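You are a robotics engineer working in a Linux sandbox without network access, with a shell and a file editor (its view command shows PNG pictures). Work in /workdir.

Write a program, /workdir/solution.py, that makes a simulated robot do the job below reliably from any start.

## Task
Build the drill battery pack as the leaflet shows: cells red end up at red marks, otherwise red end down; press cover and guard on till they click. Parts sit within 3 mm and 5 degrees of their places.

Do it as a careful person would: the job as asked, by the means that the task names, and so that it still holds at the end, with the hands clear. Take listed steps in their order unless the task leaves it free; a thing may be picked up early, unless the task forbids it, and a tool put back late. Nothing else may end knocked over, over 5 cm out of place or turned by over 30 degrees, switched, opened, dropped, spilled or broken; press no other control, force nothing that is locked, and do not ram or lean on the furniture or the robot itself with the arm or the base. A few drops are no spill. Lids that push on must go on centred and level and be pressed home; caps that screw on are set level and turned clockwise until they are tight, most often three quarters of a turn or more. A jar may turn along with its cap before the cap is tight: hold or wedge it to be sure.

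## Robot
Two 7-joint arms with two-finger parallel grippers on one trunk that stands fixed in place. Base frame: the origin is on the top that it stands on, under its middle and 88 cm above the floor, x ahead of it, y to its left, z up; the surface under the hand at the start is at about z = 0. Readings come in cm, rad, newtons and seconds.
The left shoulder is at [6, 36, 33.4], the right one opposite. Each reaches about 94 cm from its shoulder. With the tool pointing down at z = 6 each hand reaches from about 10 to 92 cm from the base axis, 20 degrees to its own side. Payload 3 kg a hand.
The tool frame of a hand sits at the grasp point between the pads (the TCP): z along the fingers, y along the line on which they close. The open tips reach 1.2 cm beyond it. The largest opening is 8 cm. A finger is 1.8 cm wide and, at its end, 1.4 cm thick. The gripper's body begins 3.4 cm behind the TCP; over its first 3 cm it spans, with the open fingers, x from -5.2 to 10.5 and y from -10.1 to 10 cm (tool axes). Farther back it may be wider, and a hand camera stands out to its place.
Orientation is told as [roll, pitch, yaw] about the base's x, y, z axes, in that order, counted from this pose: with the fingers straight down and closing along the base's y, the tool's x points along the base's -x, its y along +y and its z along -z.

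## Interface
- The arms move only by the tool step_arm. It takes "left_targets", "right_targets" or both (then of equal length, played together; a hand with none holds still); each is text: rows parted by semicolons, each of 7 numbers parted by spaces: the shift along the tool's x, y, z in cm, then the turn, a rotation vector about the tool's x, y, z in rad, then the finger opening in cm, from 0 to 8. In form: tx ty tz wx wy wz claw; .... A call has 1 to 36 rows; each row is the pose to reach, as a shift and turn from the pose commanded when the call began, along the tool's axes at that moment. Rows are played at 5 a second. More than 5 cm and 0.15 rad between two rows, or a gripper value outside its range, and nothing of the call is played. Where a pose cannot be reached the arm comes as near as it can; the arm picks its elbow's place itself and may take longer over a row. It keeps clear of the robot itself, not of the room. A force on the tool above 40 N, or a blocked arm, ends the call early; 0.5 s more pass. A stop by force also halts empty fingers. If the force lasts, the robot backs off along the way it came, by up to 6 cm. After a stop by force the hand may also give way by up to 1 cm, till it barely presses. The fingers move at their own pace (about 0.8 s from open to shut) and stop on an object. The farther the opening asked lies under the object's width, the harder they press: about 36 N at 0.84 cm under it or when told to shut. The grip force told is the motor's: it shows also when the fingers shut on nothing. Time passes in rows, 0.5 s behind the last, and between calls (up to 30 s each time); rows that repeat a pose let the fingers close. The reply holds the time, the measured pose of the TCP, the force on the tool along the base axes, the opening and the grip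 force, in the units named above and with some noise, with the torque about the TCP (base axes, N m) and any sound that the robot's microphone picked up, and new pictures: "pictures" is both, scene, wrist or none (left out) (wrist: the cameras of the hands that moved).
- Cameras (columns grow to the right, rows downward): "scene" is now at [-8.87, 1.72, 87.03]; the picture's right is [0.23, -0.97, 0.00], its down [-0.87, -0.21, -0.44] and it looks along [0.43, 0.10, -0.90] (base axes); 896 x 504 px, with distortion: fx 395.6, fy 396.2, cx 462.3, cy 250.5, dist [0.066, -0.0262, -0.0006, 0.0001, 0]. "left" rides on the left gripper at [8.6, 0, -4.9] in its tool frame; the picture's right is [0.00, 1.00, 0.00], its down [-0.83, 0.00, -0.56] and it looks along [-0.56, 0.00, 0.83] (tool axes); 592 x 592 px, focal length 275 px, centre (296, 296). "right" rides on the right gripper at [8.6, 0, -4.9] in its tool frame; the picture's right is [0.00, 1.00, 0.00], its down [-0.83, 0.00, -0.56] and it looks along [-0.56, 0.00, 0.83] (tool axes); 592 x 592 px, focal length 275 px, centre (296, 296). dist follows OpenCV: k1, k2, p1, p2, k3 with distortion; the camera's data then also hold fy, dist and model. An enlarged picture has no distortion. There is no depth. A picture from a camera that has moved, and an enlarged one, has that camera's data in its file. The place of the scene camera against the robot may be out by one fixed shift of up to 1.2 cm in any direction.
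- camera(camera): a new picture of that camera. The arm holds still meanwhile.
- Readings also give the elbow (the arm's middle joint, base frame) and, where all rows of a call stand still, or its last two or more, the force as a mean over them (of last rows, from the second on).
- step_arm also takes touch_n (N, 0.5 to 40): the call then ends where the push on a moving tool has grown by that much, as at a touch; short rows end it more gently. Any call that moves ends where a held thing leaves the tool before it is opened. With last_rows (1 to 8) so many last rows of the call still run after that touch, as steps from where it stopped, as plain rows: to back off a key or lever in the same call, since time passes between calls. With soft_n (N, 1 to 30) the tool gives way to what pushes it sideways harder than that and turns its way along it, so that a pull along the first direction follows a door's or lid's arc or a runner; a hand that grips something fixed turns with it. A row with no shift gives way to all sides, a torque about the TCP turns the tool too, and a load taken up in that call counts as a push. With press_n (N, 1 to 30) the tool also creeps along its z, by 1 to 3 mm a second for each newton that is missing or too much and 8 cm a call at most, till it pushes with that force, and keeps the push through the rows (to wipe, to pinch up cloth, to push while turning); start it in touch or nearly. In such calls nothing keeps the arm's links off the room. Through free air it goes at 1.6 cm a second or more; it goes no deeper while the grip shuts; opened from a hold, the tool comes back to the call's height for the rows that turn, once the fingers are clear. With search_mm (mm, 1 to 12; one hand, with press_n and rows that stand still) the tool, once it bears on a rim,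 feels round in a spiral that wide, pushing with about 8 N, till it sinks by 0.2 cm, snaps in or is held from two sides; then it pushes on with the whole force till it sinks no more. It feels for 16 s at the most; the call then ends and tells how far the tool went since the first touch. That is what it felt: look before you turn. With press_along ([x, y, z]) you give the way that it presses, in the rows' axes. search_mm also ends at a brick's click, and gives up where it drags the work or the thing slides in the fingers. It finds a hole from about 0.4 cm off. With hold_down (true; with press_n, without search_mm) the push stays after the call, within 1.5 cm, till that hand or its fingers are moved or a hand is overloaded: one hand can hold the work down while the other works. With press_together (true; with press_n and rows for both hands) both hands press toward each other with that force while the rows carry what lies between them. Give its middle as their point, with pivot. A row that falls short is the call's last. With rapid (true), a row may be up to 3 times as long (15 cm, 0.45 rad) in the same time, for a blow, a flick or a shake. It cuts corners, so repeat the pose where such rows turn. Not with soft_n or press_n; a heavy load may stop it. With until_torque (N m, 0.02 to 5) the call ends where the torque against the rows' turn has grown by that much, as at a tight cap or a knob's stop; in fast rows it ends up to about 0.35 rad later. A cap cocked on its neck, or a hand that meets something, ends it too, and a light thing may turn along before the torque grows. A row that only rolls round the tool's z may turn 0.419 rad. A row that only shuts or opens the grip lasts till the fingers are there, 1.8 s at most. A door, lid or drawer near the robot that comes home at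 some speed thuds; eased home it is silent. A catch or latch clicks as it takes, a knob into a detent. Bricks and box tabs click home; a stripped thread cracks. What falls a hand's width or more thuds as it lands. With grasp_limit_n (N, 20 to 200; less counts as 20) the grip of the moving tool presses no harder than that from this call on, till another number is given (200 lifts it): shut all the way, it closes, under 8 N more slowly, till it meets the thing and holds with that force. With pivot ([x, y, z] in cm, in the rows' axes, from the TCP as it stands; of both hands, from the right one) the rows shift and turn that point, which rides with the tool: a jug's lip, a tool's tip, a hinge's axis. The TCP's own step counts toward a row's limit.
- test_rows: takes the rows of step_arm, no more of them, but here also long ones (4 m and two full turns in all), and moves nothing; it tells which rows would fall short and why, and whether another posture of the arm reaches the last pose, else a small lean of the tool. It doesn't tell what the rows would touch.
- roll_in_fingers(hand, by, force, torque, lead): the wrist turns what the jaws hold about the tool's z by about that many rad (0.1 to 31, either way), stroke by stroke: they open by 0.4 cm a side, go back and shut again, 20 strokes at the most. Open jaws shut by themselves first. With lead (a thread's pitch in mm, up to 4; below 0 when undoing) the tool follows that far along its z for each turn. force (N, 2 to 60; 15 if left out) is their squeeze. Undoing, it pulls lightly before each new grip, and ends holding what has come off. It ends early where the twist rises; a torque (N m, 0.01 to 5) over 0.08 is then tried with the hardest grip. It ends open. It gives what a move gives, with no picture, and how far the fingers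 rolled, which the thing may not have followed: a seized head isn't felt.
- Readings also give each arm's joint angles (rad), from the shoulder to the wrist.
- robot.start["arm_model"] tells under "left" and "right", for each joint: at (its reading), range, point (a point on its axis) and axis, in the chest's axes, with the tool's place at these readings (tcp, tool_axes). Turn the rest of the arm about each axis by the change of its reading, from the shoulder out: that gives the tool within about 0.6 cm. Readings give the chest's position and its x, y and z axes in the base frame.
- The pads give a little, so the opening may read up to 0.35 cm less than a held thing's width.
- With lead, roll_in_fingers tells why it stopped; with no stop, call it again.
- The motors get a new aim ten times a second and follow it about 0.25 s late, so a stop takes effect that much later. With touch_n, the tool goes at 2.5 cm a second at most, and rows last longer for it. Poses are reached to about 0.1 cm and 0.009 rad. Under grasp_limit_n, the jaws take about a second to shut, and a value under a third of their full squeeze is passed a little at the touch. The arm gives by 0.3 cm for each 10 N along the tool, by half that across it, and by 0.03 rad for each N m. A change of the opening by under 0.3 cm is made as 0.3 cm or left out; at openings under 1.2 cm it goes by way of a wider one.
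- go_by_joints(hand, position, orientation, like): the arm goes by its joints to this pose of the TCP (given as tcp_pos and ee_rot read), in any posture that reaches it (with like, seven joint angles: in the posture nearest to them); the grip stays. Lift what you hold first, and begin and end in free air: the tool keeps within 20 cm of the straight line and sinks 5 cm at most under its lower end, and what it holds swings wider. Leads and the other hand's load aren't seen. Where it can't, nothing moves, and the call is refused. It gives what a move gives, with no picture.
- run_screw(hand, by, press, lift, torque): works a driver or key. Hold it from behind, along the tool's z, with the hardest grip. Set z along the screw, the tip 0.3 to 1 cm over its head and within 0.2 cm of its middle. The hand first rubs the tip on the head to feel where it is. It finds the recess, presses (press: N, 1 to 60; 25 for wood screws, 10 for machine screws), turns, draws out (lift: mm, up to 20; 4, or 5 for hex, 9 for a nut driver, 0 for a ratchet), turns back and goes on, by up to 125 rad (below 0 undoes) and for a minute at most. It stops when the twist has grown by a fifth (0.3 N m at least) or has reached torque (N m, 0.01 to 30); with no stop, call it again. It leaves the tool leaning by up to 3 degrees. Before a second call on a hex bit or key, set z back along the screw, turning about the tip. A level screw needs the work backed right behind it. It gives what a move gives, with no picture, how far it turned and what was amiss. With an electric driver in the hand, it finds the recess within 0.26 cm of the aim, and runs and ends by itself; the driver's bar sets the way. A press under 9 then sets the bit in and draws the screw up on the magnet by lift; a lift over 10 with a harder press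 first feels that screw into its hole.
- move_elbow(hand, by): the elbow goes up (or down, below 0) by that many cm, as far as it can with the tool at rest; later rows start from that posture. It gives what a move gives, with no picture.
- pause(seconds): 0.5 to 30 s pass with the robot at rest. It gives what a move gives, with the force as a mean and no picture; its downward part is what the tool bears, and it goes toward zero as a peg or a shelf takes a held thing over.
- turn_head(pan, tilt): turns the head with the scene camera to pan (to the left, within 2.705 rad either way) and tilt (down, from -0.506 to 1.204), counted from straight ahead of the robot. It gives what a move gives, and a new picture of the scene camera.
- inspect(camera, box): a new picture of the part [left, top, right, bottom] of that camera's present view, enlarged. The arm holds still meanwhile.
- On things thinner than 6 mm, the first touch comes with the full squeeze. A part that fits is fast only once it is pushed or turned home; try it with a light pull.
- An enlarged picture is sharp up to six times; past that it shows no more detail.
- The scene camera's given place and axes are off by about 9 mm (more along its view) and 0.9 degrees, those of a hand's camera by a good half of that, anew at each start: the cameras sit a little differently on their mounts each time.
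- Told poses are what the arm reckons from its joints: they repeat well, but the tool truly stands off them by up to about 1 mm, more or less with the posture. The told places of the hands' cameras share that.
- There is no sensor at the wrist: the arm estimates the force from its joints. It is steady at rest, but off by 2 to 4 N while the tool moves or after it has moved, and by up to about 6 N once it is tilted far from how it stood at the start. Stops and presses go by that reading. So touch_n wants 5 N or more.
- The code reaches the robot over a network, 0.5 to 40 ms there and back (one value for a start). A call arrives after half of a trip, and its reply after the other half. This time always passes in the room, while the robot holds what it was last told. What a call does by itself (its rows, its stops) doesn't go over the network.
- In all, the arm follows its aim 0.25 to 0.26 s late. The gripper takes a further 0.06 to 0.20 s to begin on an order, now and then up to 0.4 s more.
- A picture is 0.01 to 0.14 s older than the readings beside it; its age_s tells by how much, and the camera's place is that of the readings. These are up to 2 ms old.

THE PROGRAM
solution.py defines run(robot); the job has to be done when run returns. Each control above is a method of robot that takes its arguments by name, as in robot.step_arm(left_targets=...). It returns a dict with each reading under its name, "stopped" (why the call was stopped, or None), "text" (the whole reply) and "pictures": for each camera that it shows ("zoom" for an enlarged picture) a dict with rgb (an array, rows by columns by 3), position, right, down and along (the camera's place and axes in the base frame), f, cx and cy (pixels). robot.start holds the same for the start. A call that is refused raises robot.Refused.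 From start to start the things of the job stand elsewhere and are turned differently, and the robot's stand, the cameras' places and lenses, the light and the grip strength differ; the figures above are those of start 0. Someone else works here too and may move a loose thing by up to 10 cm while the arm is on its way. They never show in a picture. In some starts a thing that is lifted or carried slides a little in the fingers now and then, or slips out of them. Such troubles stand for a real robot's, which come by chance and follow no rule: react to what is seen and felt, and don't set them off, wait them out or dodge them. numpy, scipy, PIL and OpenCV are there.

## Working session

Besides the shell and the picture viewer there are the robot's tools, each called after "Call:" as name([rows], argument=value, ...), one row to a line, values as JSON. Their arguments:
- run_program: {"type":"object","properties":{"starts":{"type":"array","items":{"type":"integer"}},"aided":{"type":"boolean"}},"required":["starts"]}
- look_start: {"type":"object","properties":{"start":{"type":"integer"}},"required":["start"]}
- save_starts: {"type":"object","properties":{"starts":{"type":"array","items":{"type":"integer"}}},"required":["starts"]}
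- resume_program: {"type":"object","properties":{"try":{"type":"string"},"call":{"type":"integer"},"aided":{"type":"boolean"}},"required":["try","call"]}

Start 0 reads:
time: 0.0
left_tcp_pos: [43.17, 52.53, 36.1]
left_ee_rot: [0.0, 0.0, 0.002]
left_contact_force: [0.0, 0.0, 0.0]
left_torque: [0.0, 0.0, 0.0]
left_opening: 8.0
left_grasp_force: 0.0
left_joint angles: [-0.389, -0.454, -0.024, 2.457, -0.012, 1.138, -0.407]
left_elbow: [-0.02, 33.7, 65.39]
right_tcp_pos: [57.32, 2.66, 27.11]
right_ee_rot: [0.0, 0.0, 0.0]
right_contact_force: [0.0, 0.0, 0.0]
right_torque: [0.0, 0.0, 0.0]
right_opening: 8.0
right_grasp_force: 0.0
right_joint angles: [0.572, 0.339, 0.082, 1.773, -0.031, 1.031, 0.665]
right_elbow: [21.01, -25.51, 60.51]
chest position: [-0.01, 0.0, 33.4]
chest axes: [[1.0, 0.0004, 0.0], [-0.0004, 1.0, 0.0], [0.0, 0.0, 1.0]]
head pan, tilt: [0.237, 1.11]
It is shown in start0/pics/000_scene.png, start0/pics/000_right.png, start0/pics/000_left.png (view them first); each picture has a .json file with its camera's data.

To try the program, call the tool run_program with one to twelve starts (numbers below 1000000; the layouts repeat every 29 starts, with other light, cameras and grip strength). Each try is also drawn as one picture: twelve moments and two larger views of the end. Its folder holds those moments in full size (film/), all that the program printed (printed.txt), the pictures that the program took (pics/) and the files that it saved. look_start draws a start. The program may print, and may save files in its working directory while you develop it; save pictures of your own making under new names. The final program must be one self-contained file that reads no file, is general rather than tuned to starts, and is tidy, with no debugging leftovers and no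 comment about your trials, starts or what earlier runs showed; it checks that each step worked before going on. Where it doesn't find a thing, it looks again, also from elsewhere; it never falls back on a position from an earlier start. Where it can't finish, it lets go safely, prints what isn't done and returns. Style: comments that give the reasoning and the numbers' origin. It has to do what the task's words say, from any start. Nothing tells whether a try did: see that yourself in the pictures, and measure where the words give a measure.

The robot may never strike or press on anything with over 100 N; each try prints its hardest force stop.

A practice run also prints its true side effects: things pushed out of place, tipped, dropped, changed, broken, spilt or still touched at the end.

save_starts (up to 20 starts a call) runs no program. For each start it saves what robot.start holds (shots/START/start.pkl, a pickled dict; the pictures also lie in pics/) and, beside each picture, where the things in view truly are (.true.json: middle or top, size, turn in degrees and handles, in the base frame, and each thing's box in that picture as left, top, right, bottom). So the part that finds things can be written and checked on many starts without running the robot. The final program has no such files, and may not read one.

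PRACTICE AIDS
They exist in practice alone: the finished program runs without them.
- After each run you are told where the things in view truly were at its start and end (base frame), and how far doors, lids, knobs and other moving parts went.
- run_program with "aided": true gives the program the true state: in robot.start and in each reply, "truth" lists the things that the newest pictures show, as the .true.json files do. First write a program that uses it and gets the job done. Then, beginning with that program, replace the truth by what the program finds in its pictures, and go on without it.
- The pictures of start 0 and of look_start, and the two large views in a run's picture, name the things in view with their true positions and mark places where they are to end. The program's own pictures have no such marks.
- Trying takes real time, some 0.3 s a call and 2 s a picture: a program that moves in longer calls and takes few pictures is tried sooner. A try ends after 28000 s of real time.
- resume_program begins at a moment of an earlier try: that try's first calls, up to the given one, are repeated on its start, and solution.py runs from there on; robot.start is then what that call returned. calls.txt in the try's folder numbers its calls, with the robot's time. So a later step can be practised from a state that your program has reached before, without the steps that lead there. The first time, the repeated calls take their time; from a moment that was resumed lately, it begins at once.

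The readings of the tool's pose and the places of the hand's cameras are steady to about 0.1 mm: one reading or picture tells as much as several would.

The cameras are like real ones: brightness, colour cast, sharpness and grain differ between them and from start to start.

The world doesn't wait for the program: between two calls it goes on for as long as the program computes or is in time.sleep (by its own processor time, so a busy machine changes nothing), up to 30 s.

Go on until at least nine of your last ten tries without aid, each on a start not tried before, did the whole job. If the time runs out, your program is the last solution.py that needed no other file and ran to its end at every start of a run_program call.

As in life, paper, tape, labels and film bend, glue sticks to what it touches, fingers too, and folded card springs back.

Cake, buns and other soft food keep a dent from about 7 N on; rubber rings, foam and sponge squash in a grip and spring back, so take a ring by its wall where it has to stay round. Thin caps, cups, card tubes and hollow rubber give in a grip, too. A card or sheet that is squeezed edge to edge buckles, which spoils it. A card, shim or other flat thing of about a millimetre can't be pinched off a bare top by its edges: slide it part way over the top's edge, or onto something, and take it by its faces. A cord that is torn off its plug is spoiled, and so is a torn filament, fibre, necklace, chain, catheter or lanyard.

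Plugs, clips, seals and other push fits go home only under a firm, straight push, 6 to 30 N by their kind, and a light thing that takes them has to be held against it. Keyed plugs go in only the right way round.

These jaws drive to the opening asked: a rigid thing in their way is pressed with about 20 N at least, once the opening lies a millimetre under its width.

```bash
cd /workdir && ls -laR . | head -50 && cat start0/pics/*.json; nproc; free -g; python3 -c "import cv2, numpy, scipy; print(cv2.__version__, numpy.__version__, scipy.__version__)"
```

```text
.:
total 16
drwxr-xr-x  4 agent agent 4096 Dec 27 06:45 .
drwxr-xr-x 22 root  root  4096 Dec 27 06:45 ..
drwxr-xr-x  2 agent agent 4096 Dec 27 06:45 pics
drwxr-xr-x  3 agent agent 4096 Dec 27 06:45 start0

./pics:
total 8
drwxr-xr-x 2 agent agent 4096 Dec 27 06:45 .
drwxr-xr-x 4 agent agent 4096 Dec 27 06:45 ..

./start0:
total 12
drwxr-xr-x 3 agent agent 4096 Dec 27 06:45 .
drwxr-xr-x 4 agent agent 4096 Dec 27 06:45 ..
drwxr-xr-x 2 agent agent 4096 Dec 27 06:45 pics

./start0/pics:
total 1588
drwxr-xr-x 2 agent agent   4096 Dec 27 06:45 .
drwxr-xr-x 3 agent agent   4096 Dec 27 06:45 ..
-rw-r--r-- 1 agent agent    192 Jan  1  1970 000_left.json
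-rw-r--r-- 1 agent agent 494288 Jan  1  1970 000_left.png
-rw-r--r-- 1 agent agent    192 Jan  1  1970 000_right.json
-rw-r--r-- 1 agent agent 442740 Jan  1  1970 000_right.png
-rw-r--r-- 1 agent agent    269 Jan  1  1970 000_scene.json
-rw-r--r-- 1 agent agent 661183 Jan  1  1970 000_scene.png
{"position": [34.62, 52.56, 41.07], "right": [-0.0013, 1.0, -0.0003], "down": [0.8266, 0.0013, 0.5628], "along": [0.5628, 0.0005, -0.8266], "f": 274.6, "cx": 296.0, "cy": 296.0, "age_s": 0.04}{"position": [48.61, 2.59, 32.01], "right": [-0.0008, 1.0, -0.0004], "down": [0.8267, 0.0009, 0.5627], "along": [0.5627, 0.0001, -0.8267], "f": 274.6, "cx": 296.0, "cy": 296.0, "age_s": 0.047}{"position": [-8.87, 1.72, 87.03], "right": [0.235, -0.972, 0.0], "down": [-0.8709, -0.2105, -0.4442], "along": [0.4317, 0.1044, -0.896], "f": 395.6, "cx": 462.3, "cy": 250.5, "fy": 396.2, "dist": [0.066, -0.0262, -0.0006, 0.0001, 0], "model": "radial", "age_s": 0.033}2
               total        used        free      shared  buff/cache   available
Mem:               3           0           3           0           0           3
Swap:              0           0           0
4.12.0 2.3.5 1.16.1
```

View /workdir/start0/pics/000_scene.png

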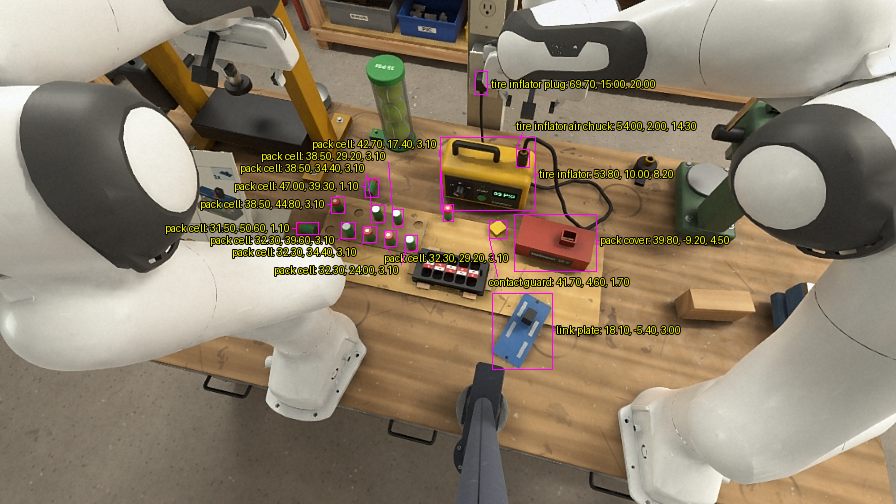

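View /workdir/start0/pics/000_right.png

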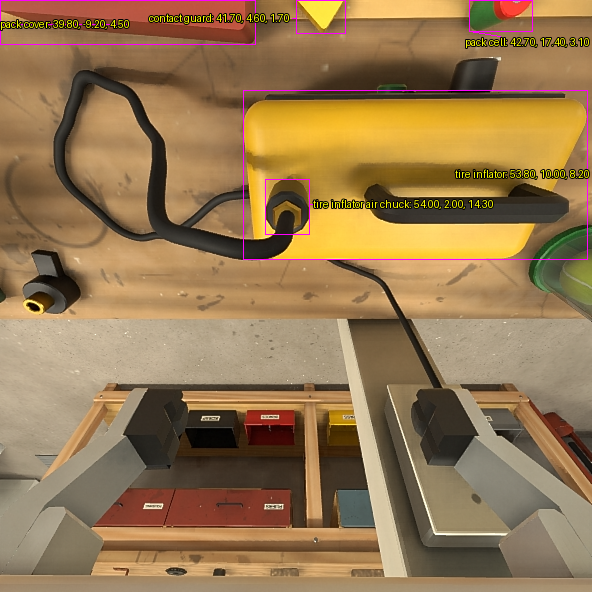

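View /workdir/start0/pics/000_left.png

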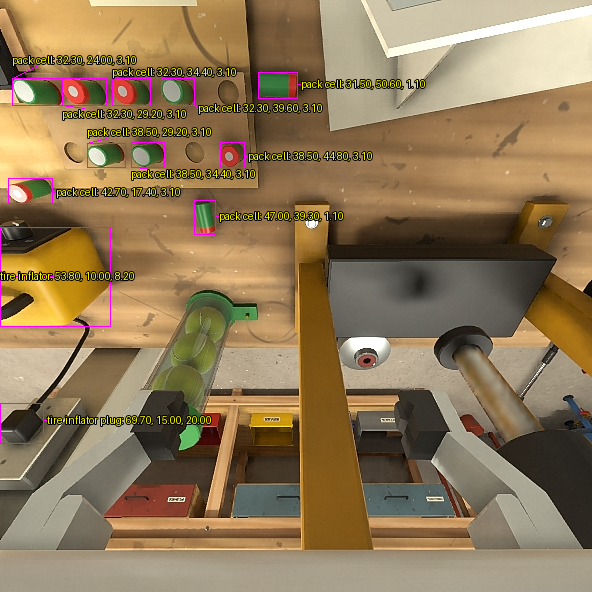

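Call:
save_starts(starts=[0,1,2,3,4,5,6,7,8,9,10,11,12,13,14,15,16,17,18,19])

```text
shots/0: start.pkl, pics/000_scene.true.json, pics/000_right.true.json, pics/000_left.true.json
shots/1: start.pkl, pics/000_scene.true.json, pics/000_right.true.json, pics/000_left.true.json
shots/2: start.pkl, pics/000_scene.true.json, pics/000_right.true.json, pics/000_left.true.json
shots/3: start.pkl, pics/000_scene.true.json, pics/000_right.true.json, pics/000_left.true.json
shots/4: start.pkl, pics/000_scene.true.json, pics/000_right.true.json, pics/000_left.true.json
shots/5: start.pkl, pics/000_scene.true.json, pics/000_right.true.json, pics/000_left.true.json
shots/6: start.pkl, pics/000_scene.true.json, pics/000_right.true.json, pics/000_left.true.json
shots/7: start.pkl, pics/000_scene.true.json, pics/000_right.true.json, pics/000_left.true.json
shots/8: start.pkl, pics/000_scene.true.json, pics/000_right.true.json, pics/000_left.true.json
shots/9: start.pkl, pics/000_scene.true.json, pics/000_right.true.json, pics/000_left.true.json
shots/10: start.pkl, pics/000_scene.true.json, pics/000_right.true.json, pics/000_left.true.json
shots/11: start.pkl, pics/000_scene.true.json, pics/000_right.true.json, pics/000_left.true.json
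shots/12: start.pkl, pics/000_scene.true.json, pics/000_right.true.json, pics/000_left.true.json
shots/13: start.pkl, pics/000_scene.true.json, pics/000_right.true.json, pics/000_left.true.json
shots/14: start.pkl, pics/000_scene.true.json, pics/000_right.true.json, pics/000_left.true.json
shots/15: start.pkl, pics/000_scene.true.json, pics/000_right.true.json, pics/000_left.true.json
shots/16: start.pkl, pics/000_scene.true.json, pics/000_right.true.json, pics/000_left.true.json
shots/17: start.pkl, pics/000_scene.true.json, pics/000_right.true.json, pics/000_left.true.json
shots/18: start.pkl, pics/000_scene.true.json, pics/000_right.true.json, pics/000_left.true.json
shots/19: start.pkl, pics/000_scene.true.json, pics/000_right.true.json, pics/000_left.true.json
```

Call:
look_start(start=1)

```text
time: 0.0
left_tcp_pos: [34.4, 48.71, 36.06]
left_ee_rot: [0.0, 0.0, 0.0]
left_contact_force: [0.0, 0.0, 0.0]
left_torque: [0.0, 0.0, 0.0]
left_opening: 7.99
left_grasp_force: 0.0
left_joint angles: [-0.391, -0.791, -0.026, 2.695, -0.019, 1.239, -0.401]
left_elbow: [-9.5, 29.91, 61.52]
right_tcp_pos: [56.39, 1.64, 30.2]
right_ee_rot: [0.0, 0.0, 0.0]
right_contact_force: [0.0, 0.0, 0.0]
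right_torque: [0.0, 0.0, 0.0]
right_opening: 7.99
right_grasp_force: 0.0
right_joint angles: [0.565, 0.269, 0.082, 1.792, -0.024, 1.08, 0.656]
right_elbow: [19.4, -26.7, 61.7]
chest position: [-0.01, -0.01, 33.4]
chest axes: [[1.0, 0.0004, 0.0], [-0.0004, 1.0, 0.0], [0.0, 0.0, 1.0]]
head pan, tilt: [0.026, 1.127]
pictures: runs/002_start1/pics/000_scene.png, runs/002_start1/pics/000_right.png, runs/002_start1/pics/000_left.png
```

```bash
cd /workdir && cat shots/0/pics/000_scene.true.json; echo; python3 -c "
import pickle
d=pickle.load(open('shots/0/start.pkl','rb'))
for k,v in d.items():
    if k=='pictures':
        for c,p in v.items(): print(c,{kk:(vv if kk!='rgb' else vv.shape) for kk,vv in p.items()})
    else: print(k,':',v)
"
```

```text
{"time_s": 0.0, "things": [{"name": "pack cell", "centre": [31.5, 50.6, 1.1], "size": [2.2, 2.2, 4.3], "yaw": 177.0, "tilt": 90, "foot_top_z": [-0.4, 2.7], "box": [296, 222, 318, 234]}, {"name": "pack cell", "centre": [32.3, 39.6, 3.1], "size": [2.2, 2.2, 4.3], "yaw": 90.0, "tilt": 180, "foot_top_z": [0.9, 5.2], "box": [341, 222, 355, 238]}, {"name": "pack cell", "centre": [32.3, 34.4, 3.1], "size": [2.2, 2.2, 4.3], "yaw": -90.0, "tilt": 0, "foot_top_z": [0.9, 5.2], "box": [363, 226, 376, 242]}, {"name": "pack cell", "centre": [32.3, 29.2, 3.1], "size": [2.2, 2.2, 4.3], "yaw": -90.0, "tilt": 0, "foot_top_z": [0.9, 5.2], "box": [384, 230, 396, 246]}, {"name": "pack cell", "centre": [32.3, 24.0, 3.1], "size": [2.2, 2.2, 4.3], "yaw": 90.0, "tilt": 180, "foot_top_z": [0.9, 5.2], "box": [405, 235, 417, 251]}, {"name": "pack cell", "centre": [38.5, 44.8, 3.1], "size": [2.2, 2.2, 4.3], "yaw": -90.0, "tilt": 0, "foot_top_z": [0.9, 5.2], "box": [331, 197, 344, 213]}, {"name": "pack cell", "centre": [47.0, 39.3, 1.1], "size": [2.2, 2.2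, 4.3], "yaw": 91.0, "tilt": 90, "foot_top_z": [-0.5, 2.7], "box": [365, 178, 378, 197]}, {"name": "pack cell", "centre": [38.5, 34.4, 3.1], "size": [2.2, 2.2, 4.3], "yaw": 90.0, "tilt": 180, "foot_top_z": [0.9, 5.2], "box": [371, 205, 384, 222]}, {"name": "pack cell", "centre": [38.5, 29.2, 3.1], "size": [2.2, 2.2, 4.3], "yaw": 90.0, "tilt": 180, "foot_top_z": [0.9, 5.2], "box": [392, 209, 403, 226]}, {"name": "pack cell", "centre": [42.7, 17.4, 3.1], "size": [2.2, 2.2, 4.3], "yaw": 23.0, "tilt": 0, "foot_top_z": [0.9, 5.2], "box": [443, 204, 453, 221]}, {"name": "link plate", "centre": [18.1, -5.4, 3.0], "size": [15.4, 6.8, 4.5], "yaw": -19.0, "tilt": 5, "foot_top_z": [0.0, 5.9], "box": [492, 293, 552, 369]}, {"name": "pack cover", "centre": [39.8, -9.2, 4.5], "size": [17.1, 8.3, 7.2], "yaw": -94.0, "tilt": 0, "foot_top_z": [0.9, 8.1], "box": [514, 214, 596, 271]}, {"name": "contact guard", "centre": [41.7, 4.6, 1.7], "size": [3.4, 3.0, 1.5], "yaw": 141.0, "tilt": 0, "foot_top_z": [0.9, 2.4], "box": [489, 220, 506, 238]}, {"name": "tire inflator air chuck", "centre": [54.0, 2.0, 14.3], "size": [2.5, 2.5, 3.6], "yaw": -90.0, "tilt": 0, "foot_top_z": [12.5, 16.1], "box": [516, 149, 529, 167]}, {"name": "tire inflator plug", "centre": [69.7, 15.0, 20.0], "size": [2.8, 3.2, 3.4], "yaw": -90.0, "tilt": 90, "foot_top_z": [18.4, 21.6], "box": [475, 71, 487, 94]}, {"name": "tire inflator", "centre": [53.8, 10.0, 8.2], "size": [22.0, 11.3, 16.3], "yaw": -90.0, "tilt": 0, "foot_top_z": [0.0, 16.3], "handles": [[54.0, 13.0, 15.5]], "box": [440, 137, 535, 210]}]}
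stopped : None
text : time: 0.0
left_tcp_pos: [43.17, 52.53, 36.1]
left_ee_rot: [0.0, 0.0, 0.002]
left_contact_force: [0.0, 0.0, 0.0]
left_torque: [0.0, 0.0, 0.0]
left_opening: 8.0
left_grasp_force: 0.0
left_joint angles: [-0.389, -0.454, -0.024, 2.457, -0.012, 1.138, -0.407]
left_elbow: [-0.02, 33.7, 65.39]
right_tcp_pos: [57.32, 2.66, 27.11]
right_ee_rot: [0.0, 0.0, 0.0]
right_contact_force: [0.0, 0.0, 0.0]
right_torque: [0.0, 0.0, 0.0]
right_opening: 8.0
right_grasp_force: 0.0
right_joint angles: [0.572, 0.339, 0.082, 1.773, -0.031, 1.031, 0.665]
right_elbow: [21.01, -25.51, 60.51]
chest position: [-0.01, 0.0, 33.4]
chest axes: [[1.0, 0.0004, 0.0], [-0.0004, 1.0, 0.0], [0.0, 0.0, 1.0]]
head pan, tilt: [0.237, 1.11]
time : 0.0
left_tcp_pos : [43.17, 52.53, 36.1]
left_ee_rot : [0.0, 0.0, 0.002]
left_contact_force : [0.0, 0.0, 0.0]
left_torque : [0.0, 0.0, 0.0]
left_opening : 8.0
left_grasp_force : 0.0
left_joint angles : [-0.389, -0.454, -0.024, 2.457, -0.012, 1.138, -0.407]
left_elbow : [-0.02, 33.7, 65.39]
right_tcp_pos : [57.32, 2.66, 27.11]
right_ee_rot : [0.0, 0.0, 0.0]
right_contact_force : [0.0, 0.0, 0.0]
right_torque : [0.0, 0.0, 0.0]
right_opening : 8.0
right_grasp_force : 0.0
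right_joint angles : [0.572, 0.339, 0.082, 1.773, -0.031, 1.031, 0.665]
right_elbow : [21.01, -25.51, 60.51]
chest position : [-0.01, 0.0, 33.4]
chest axes : [[1.0, 0.0004, 0.0], [-0.0004, 1.0, 0.0], [0.0, 0.0, 1.0]]
head pan, tilt : [0.237, 1.11]
scene {'position': array([-8.87,  1.72, 87.03]), 'right': array([ 0.235, -0.972,  0.   ]), 'down': array([-0.8709, -0.2105, -0.4442]), 'along': array([ 0.4317,  0.1044, -0.896 ]), 'f': 395.6, 'cx': 462.3, 'cy': 250.5, 'fy': 396.2, 'dist': array([ 0.066 , -0.0262, -0.0006,  0.0001,  0.    ]), 'model': 'radial', 'age_s': 0.033, 'rgb': (504, 896, 3)}
right {'position': array([48.61,  2.59, 32.01]), 'right': array([-8.e-04,  1.e+00, -4.e-04]), 'down': array([0.8267, 0.0009, 0.5627]), 'along': array([ 5.627e-01,  1.000e-04, -8.267e-01]), 'f': 274.6, 'cx': 296.0, 'cy': 296.0, 'age_s': 0.047, 'rgb': (592, 592, 3)}
left {'position': array([34.62, 52.56, 41.07]), 'right': array([-1.3e-03,  1.0e+00, -3.0e-04]), 'down': array([0.8266, 0.0013, 0.5628]), 'along': array([ 5.628e-01,  5.000e-04, -8.266e-01]), 'f': 274.6, 'cx': 296.0, 'cy': 296.0, 'age_s': 0.04, 'rgb': (592, 592, 3)}
arm_model : {'left': {'at': [-0.38991, -0.45361, -0.02513, 2.4576, -0.01204, 1.13743, -0.40631], 'range': [[-2.86234, 2.86234], [-1.72788, 1.72788], [-2.86234, 2.86234], [0.10472, 3.03687], [-2.86234, 2.86234], [-0.57596, 3.12414], [-3.64774, 2.07694]], 'point': [[6.0, 36.0, 0.0], [6.0, 36.0, 0.0], [-6.81, 30.74, 28.41], [-0.03, 33.74, 32.02], [35.11, 49.02, 23.39], [35.11, 49.02, 23.39], [43.19, 52.5, 12.69]], 'axis': [[0.0, 0.0, -1.0], [-0.3801, 0.9249, 0.0], [0.4054, 0.1666, -0.8989], [-0.4008, 0.9161, -0.011], [-0.8333, -0.3596, 0.4199], [-0.3962, 0.9181, -0.0001], [-0.0001, 0.0001, 1.0]], 'slides': [False, False, False, False, False, False, False], 'tcp': [43.19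, 52.5, 2.69], 'tool_axes': [[-1.0, -0.0011, -0.0001], [-0.0011, 1.0, -0.0001], [0.0001, -0.0001, -1.0]]}, 'right': {'at': [0.57247, 0.33859, 0.08151, 1.77308, -0.03159, 1.03097, 0.66549], 'range': [[-2.86234, 2.86234], [-1.72788, 1.72788], [-2.86234, 2.86234], [0.10472, 3.03687], [-2.86234, 2.86234], [-0.57596, 3.12414], [-3.64774, 2.07694]], 'point': [[6.0, -36.0, 0.0], [6.0, -36.0, 0.0], [14.82, -30.31, 29.81], [20.98, -25.55, 27.08], [50.38, -2.79, 14.42], [50.38, -2.79, 14.42], [57.31, 2.64, 3.72]], 'axis': [[0.0, 0.0, 1.0], [-0.5417, 0.8406, 0.0], [0.2792, 0.1799, 0.9432], [-0.6045, 0.7962, 0.027], [0.6748, 0.5298, -0.5138], [-0.6175, 0.7865, -0.0001], [0.0002, 0.0001, -1.0]], 'slides': [False, False, False, False, False, False, False], 'tcp': [57.31, 2.64, -6.28], 'tool_axes': [[-1.0, -0.0002, -0.0002], [-0.0002, 1.0, 0.0001], [0.0002, 0.0001, -1.0]]}}
```

View /workdir/runs/002_start1/pics/000_scene.png

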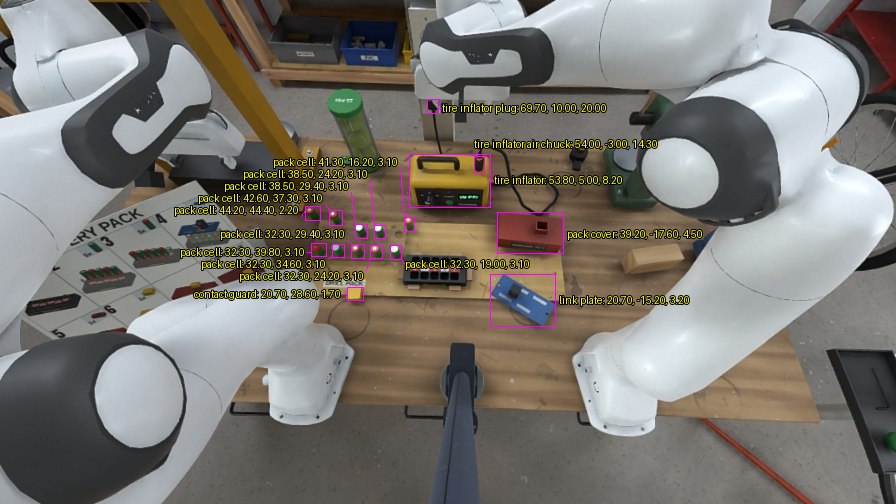

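Call:
save_starts(starts=[20,21,22,23,24,25,26,27,28])

```text
shots/20: start.pkl, pics/000_scene.true.json, pics/000_right.true.json, pics/000_left.true.json
shots/21: start.pkl, pics/000_scene.true.json, pics/000_right.true.json, pics/000_left.true.json
shots/22: start.pkl, pics/000_scene.true.json, pics/000_right.true.json, pics/000_left.true.json
shots/23: start.pkl, pics/000_scene.true.json, pics/000_right.true.json, pics/000_left.true.json
shots/24: start.pkl, pics/000_scene.true.json, pics/000_right.true.json, pics/000_left.true.json
shots/25: start.pkl, pics/000_scene.true.json, pics/000_right.true.json, pics/000_left.true.json
shots/26: start.pkl, pics/000_scene.true.json, pics/000_right.true.json, pics/000_left.true.json
shots/27: start.pkl, pics/000_scene.true.json, pics/000_right.true.json, pics/000_left.true.json
shots/28: start.pkl, pics/000_scene.true.json, pics/000_right.true.json, pics/000_left.true.json
```

```bash
cd /workdir && python3 -c "
import json,pickle
for s in range(29):
    th={}
    for c in ['scene','left','right']:
        for t in json.load(open(f'shots/{s}/pics/000_{c}.true.json'))['things']:
            th[(t['name'],tuple(t['centre']))]=t
    d=pickle.load(open(f'shots/{s}/start.pkl','rb'))
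    print('==',s,d['left_tcp_pos'],d['right_tcp_pos'],d['head pan, tilt'])
    cells=[t for t in th.values() if t['name']=='pack cell']
    print('  cells',len(cells),' '.join('(%.1f,%.1f,%.1f y%d t%d)'%(*t['centre'],t['yaw'],t['tilt']) for t in cells))
    for t in th.values():
        if t['name']!='pack cell' and 'chuck' not in t['name'] and 'plug' not in t['name']: print('  ',t['name'],t['centre'],t['size'],t['yaw'],t['tilt'],t['foot_top_z'])
"
```

```text
== 0 [43.17, 52.53, 36.1] [57.32, 2.66, 27.11] [0.237, 1.11]
  cells 10 (31.5,50.6,1.1 y177 t90) (32.3,39.6,3.1 y90 t180) (32.3,34.4,3.1 y-90 t0) (32.3,29.2,3.1 y-90 t0) (32.3,24.0,3.1 y90 t180) (38.5,44.8,3.1 y-90 t0) (47.0,39.3,1.1 y91 t90) (38.5,34.4,3.1 y90 t180) (38.5,29.2,3.1 y90 t180) (42.7,17.4,3.1 y23 t0)
   link plate [18.1, -5.4, 3.0] [15.4, 6.8, 4.5] -19.0 5 [0.0, 5.9]
   pack cover [39.8, -9.2, 4.5] [17.1, 8.3, 7.2] -94.0 0 [0.9, 8.1]
   contact guard [41.7, 4.6, 1.7] [3.4, 3.0, 1.5] 141.0 0 [0.9, 2.4]
   tire inflator [53.8, 10.0, 8.2] [22.0, 11.3, 16.3] -90.0 0 [0.0, 16.3]
== 1 [34.4, 48.71, 36.06] [56.39, 1.64, 30.2] [0.026, 1.127]
  cells 10 (32.3,39.8,3.1 y-90 t0) (32.3,34.6,3.1 y90 t180) (32.3,29.4,3.1 y-90 t0) (32.3,24.2,3.1 y-90 t0) (32.3,19.0,3.1 y90 t180) (44.2,44.4,2.2 y-126 t0) (42.6,37.3,3.1 y66 t0) (38.5,29.4,3.1 y90 t180) (38.5,24.2,3.1 y90 t180) (41.3,16.2,3.1 y-123 t0)
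   link plate [20.7, -15.2, 3.2] [15.4, 6.8, 4.5] 59.0 0 [0.9, 5.4]
   pack cover [39.2, -17.6, 4.5] [17.1, 8.3, 7.2] -95.0 0 [0.9, 8.1]
   contact guard [20.7, 28.6, 1.7] [3.4, 3.0, 1.5] -88.0 0 [0.9, 2.4]
   tire inflator [53.8, 5.0, 8.2] [22.0, 11.3, 16.3] -90.0 0 [0.0, 16.3]Traceback (most recent call last):
  File "<string>", line 9, in <module>
    print('==',s,d['left_tcp_pos'],d['right_tcp_pos'],d['head pan, tilt'])
                                                      ~^^^^^^^^^^^^^^^^^^
KeyError: 'head pan, tilt'
```

```bash
cd /workdir && mkdir -p tmp && python3 -c "
import pickle,numpy as np
from PIL import Image
for k in range(0,29,6):
    W=Image.new('RGB',(896*2,504*3))
    for i,s in enumerate(range(k,min(k+6,29))):
        d=pickle.load(open(f'shots/{s}/start.pkl','rb'))
        W.paste(Image.fromarray(d['pictures']['scene']['rgb']),((i%2)*896,(i//2)*504))
    W.save(f'tmp/m{k}.png')
"
```

```text
(no output)
```

```bash
cd /workdir && python3 -c "
import json,pickle
for s in range(29):
    th={}
    for c in ['scene','left','right']:
        for t in json.load(open(f'shots/{s}/pics/000_{c}.true.json'))['things']:
            th[(t['name'],tuple(t['centre']))]=t
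    d=pickle.load(open(f'shots/{s}/start.pkl','rb'))
    print('==',s,d['left_tcp_pos'],d['right_tcp_pos'],d.get('head pan, tilt'), d['pictures']['scene']['position'])
    cells=[t for t in th.values() if t['name']=='pack cell']
    print('  cells',len(cells),' '.join('(%.1f,%.1f,%.1f y%d t%d)'%(*t['centre'],t['yaw'],t['tilt']) for t in cells))
    print('  ',' | '.join('%s %s y%d t%d'%(t['name'],t['centre'],t['yaw'],t['tilt']) for t in th.values() if t['name']!='pack cell' and 'chuck' not in t['name'] and 'plug' not in t['name']))
print(d['text'])
"; python3 -c "
import pickle
d=pickle.load(open('/workdir/shots/2/start.pkl','rb'));print(d['text'])"
```

```text
== 0 [43.17, 52.53, 36.1] [57.32, 2.66, 27.11] [0.237, 1.11] [-8.87  1.72 87.03]
  cells 10 (31.5,50.6,1.1 y177 t90) (32.3,39.6,3.1 y90 t180) (32.3,34.4,3.1 y-90 t0) (32.3,29.2,3.1 y-90 t0) (32.3,24.0,3.1 y90 t180) (38.5,44.8,3.1 y-90 t0) (47.0,39.3,1.1 y91 t90) (38.5,34.4,3.1 y90 t180) (38.5,29.2,3.1 y90 t180) (42.7,17.4,3.1 y23 t0)
   link plate [18.1, -5.4, 3.0] y-19 t5 | pack cover [39.8, -9.2, 4.5] y-94 t0 | contact guard [41.7, 4.6, 1.7] y141 t0 | tire inflator [53.8, 10.0, 8.2] y-90 t0
== 1 [34.4, 48.71, 36.06] [56.39, 1.64, 30.2] [0.026, 1.127] [-8.82  0.18 86.91]
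  cells 10 (32.3,39.8,3.1 y-90 t0) (32.3,34.6,3.1 y90 t180) (32.3,29.4,3.1 y-90 t0) (32.3,24.2,3.1 y-90 t0) (32.3,19.0,3.1 y90 t180) (44.2,44.4,2.2 y-126 t0) (42.6,37.3,3.1 y66 t0) (38.5,29.4,3.1 y90 t180) (38.5,24.2,3.1 y90 t180) (41.3,16.2,3.1 y-123 t0)
   link plate [20.7, -15.2, 3.2] y59 t0 | pack cover [39.2, -17.6, 4.5] y-95 t0 | contact guard [20.7, 28.6, 1.7] y-88 t0 | tire inflator [53.8, 5.0, 8.2] y-90 t0
== 2 [41.94, 46.88, 36.1] [58.02, 7.36, 35.03] None [-32.05 121.12  50.6 ]
  cells 10 (28.9,45.4,3.1 y-98 t0) (32.3,39.6,3.1 y90 t180) (32.3,34.4,3.1 y-90 t0) (32.3,29.2,3.1 y-90 t0) (32.3,24.0,3.1 y90 t180) (47.0,45.9,1.1 y90 t90) (42.6,37.9,3.1 y-40 t0) (38.5,34.4,3.1 y90 t180) (38.5,29.2,3.1 y90 t180) (46.0,14.9,1.1 y89 t90)
   link plate [22.2, -9.1, 3.2] y-164 t0 | pack cover [37.4, -9.2, 4.5] y-90 t0 | contact guard [23.9, 41.4, 1.7] y108 t0 | ball pressurizer cap [65.0, 37.0, 22.8] y90 t0
== 3 [43.98, 48.47, 34.77] [58.08, 3.26, 35.74] None [-37.81  91.79  91.74]
  cells 10 (32.3,44.8,3.1 y-90 t0) (32.3,39.6,3.1 y90 t180) (32.3,34.4,3.1 y-90 t0) (32.3,29.2,3.1 y-90 t0) (32.3,24.0,3.1 y90 t180) (38.5,44.8,3.1 y-90 t0) (38.5,39.6,3.1 y-90 t0) (38.5,34.4,3.1 y90 t180) (38.5,29.2,3.1 y90 t180) (36.4,20.0,3.1 y-80 t0)
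   link plate [22.8, -16.3, 3.2] y88 t0 | pack cover [37.9, -6.1, 4.5] y83 t0 | contact guard [44.5, 13.7, 1.3] y-65 t15 | ball pressurizer cap [65.0, 37.0, 22.8] y90 t0
== 4 [37.53, 50.63, 32.25] [53.4, 2.74, 35.97] [0.323, 1.134] [-9.24  2.26 86.86]
  cells 10 (32.3,44.8,3.1 y-90 t0) (32.3,39.6,3.1 y90 t180) (28.8,34.6,3.1 y-135 t0) (29.0,28.0,3.1 y154 t0) (32.3,24.0,3.1 y90 t180) (44.3,37.3,2.2 y171 t0) (38.5,39.6,3.1 y-90 t0) (38.5,34.4,3.1 y90 t180) (38.5,29.2,3.1 y90 t180) (37.0,12.9,3.1 y-93 t0)
time: 0.0
left_tcp_pos: [41.94, 46.88, 36.1]
left_ee_rot: [0.002, 0.0, -0.002]
left_contact_force: [0.0, 0.0, 0.0]
left_torque: [0.0, 0.0, 0.0]
left_opening: 8.0
left_grasp_force: 0.0
left_joint angles: [-0.281, -0.559, -0.012, 2.541, -0.009, 1.161, -0.288]
left_elbow: [-3.4, 33.4, 64.59]
right_tcp_pos: [58.02, 7.36, 35.03]
right_ee_rot: [0.0, 0.0, 0.0]
right_contact_force: [0.0, 0.0, 0.0]
right_torque: [0.0, 0.0, 0.0]
right_opening: 8.0
right_grasp_force: 0.0
right_joint angles: [0.634, 0.398, 0.075, 1.477, -0.031, 1.269, 0.712]
right_elbow: [21.6, -23.8, 59.28]
chest position: [0.0, -0.01, 33.4]
chest axes: [[1.0, 0.0, 0.0], [0.0, 1.0, 0.0], [0.0, 0.0, 1.0]]Traceback (most recent call last):
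  File "<string>", line 12, in <module>
    print('  ',' | '.join('%s %s y%d t%d'%(t['name'],t['centre'],t['yaw'],t['tilt']) for t in th.values() if t['name']!='pack cell' and 'chuck' not in t['name'] and 'plug' not in t['name']))
               ~~~~~~~~~~^^^^^^^^^^^^^^^^^^^^^^^^^^^^^^^^^^^^^^^^^^^^^^^^^^^^^^^^^^^^^^^^^^^^^^^^^^^^^^^^^^^^^^^^^^^^^^^^^^^^^^^^^^^^^^^^^^^^^^^^^^^^^^^^^^^^^^^^^^^^^^^^^^^^^^^^^^^^^^^^^^^^
  File "<string>", line 12, in <genexpr>
    print('  ',' | '.join('%s %s y%d t%d'%(t['name'],t['centre'],t['yaw'],t['tilt']) for t in th.values() if t['name']!='pack cell' and 'chuck' not in t['name'] and 'plug' not in t['name']))
                                                                 ~^^^^^^^
KeyError: 'yaw'
```

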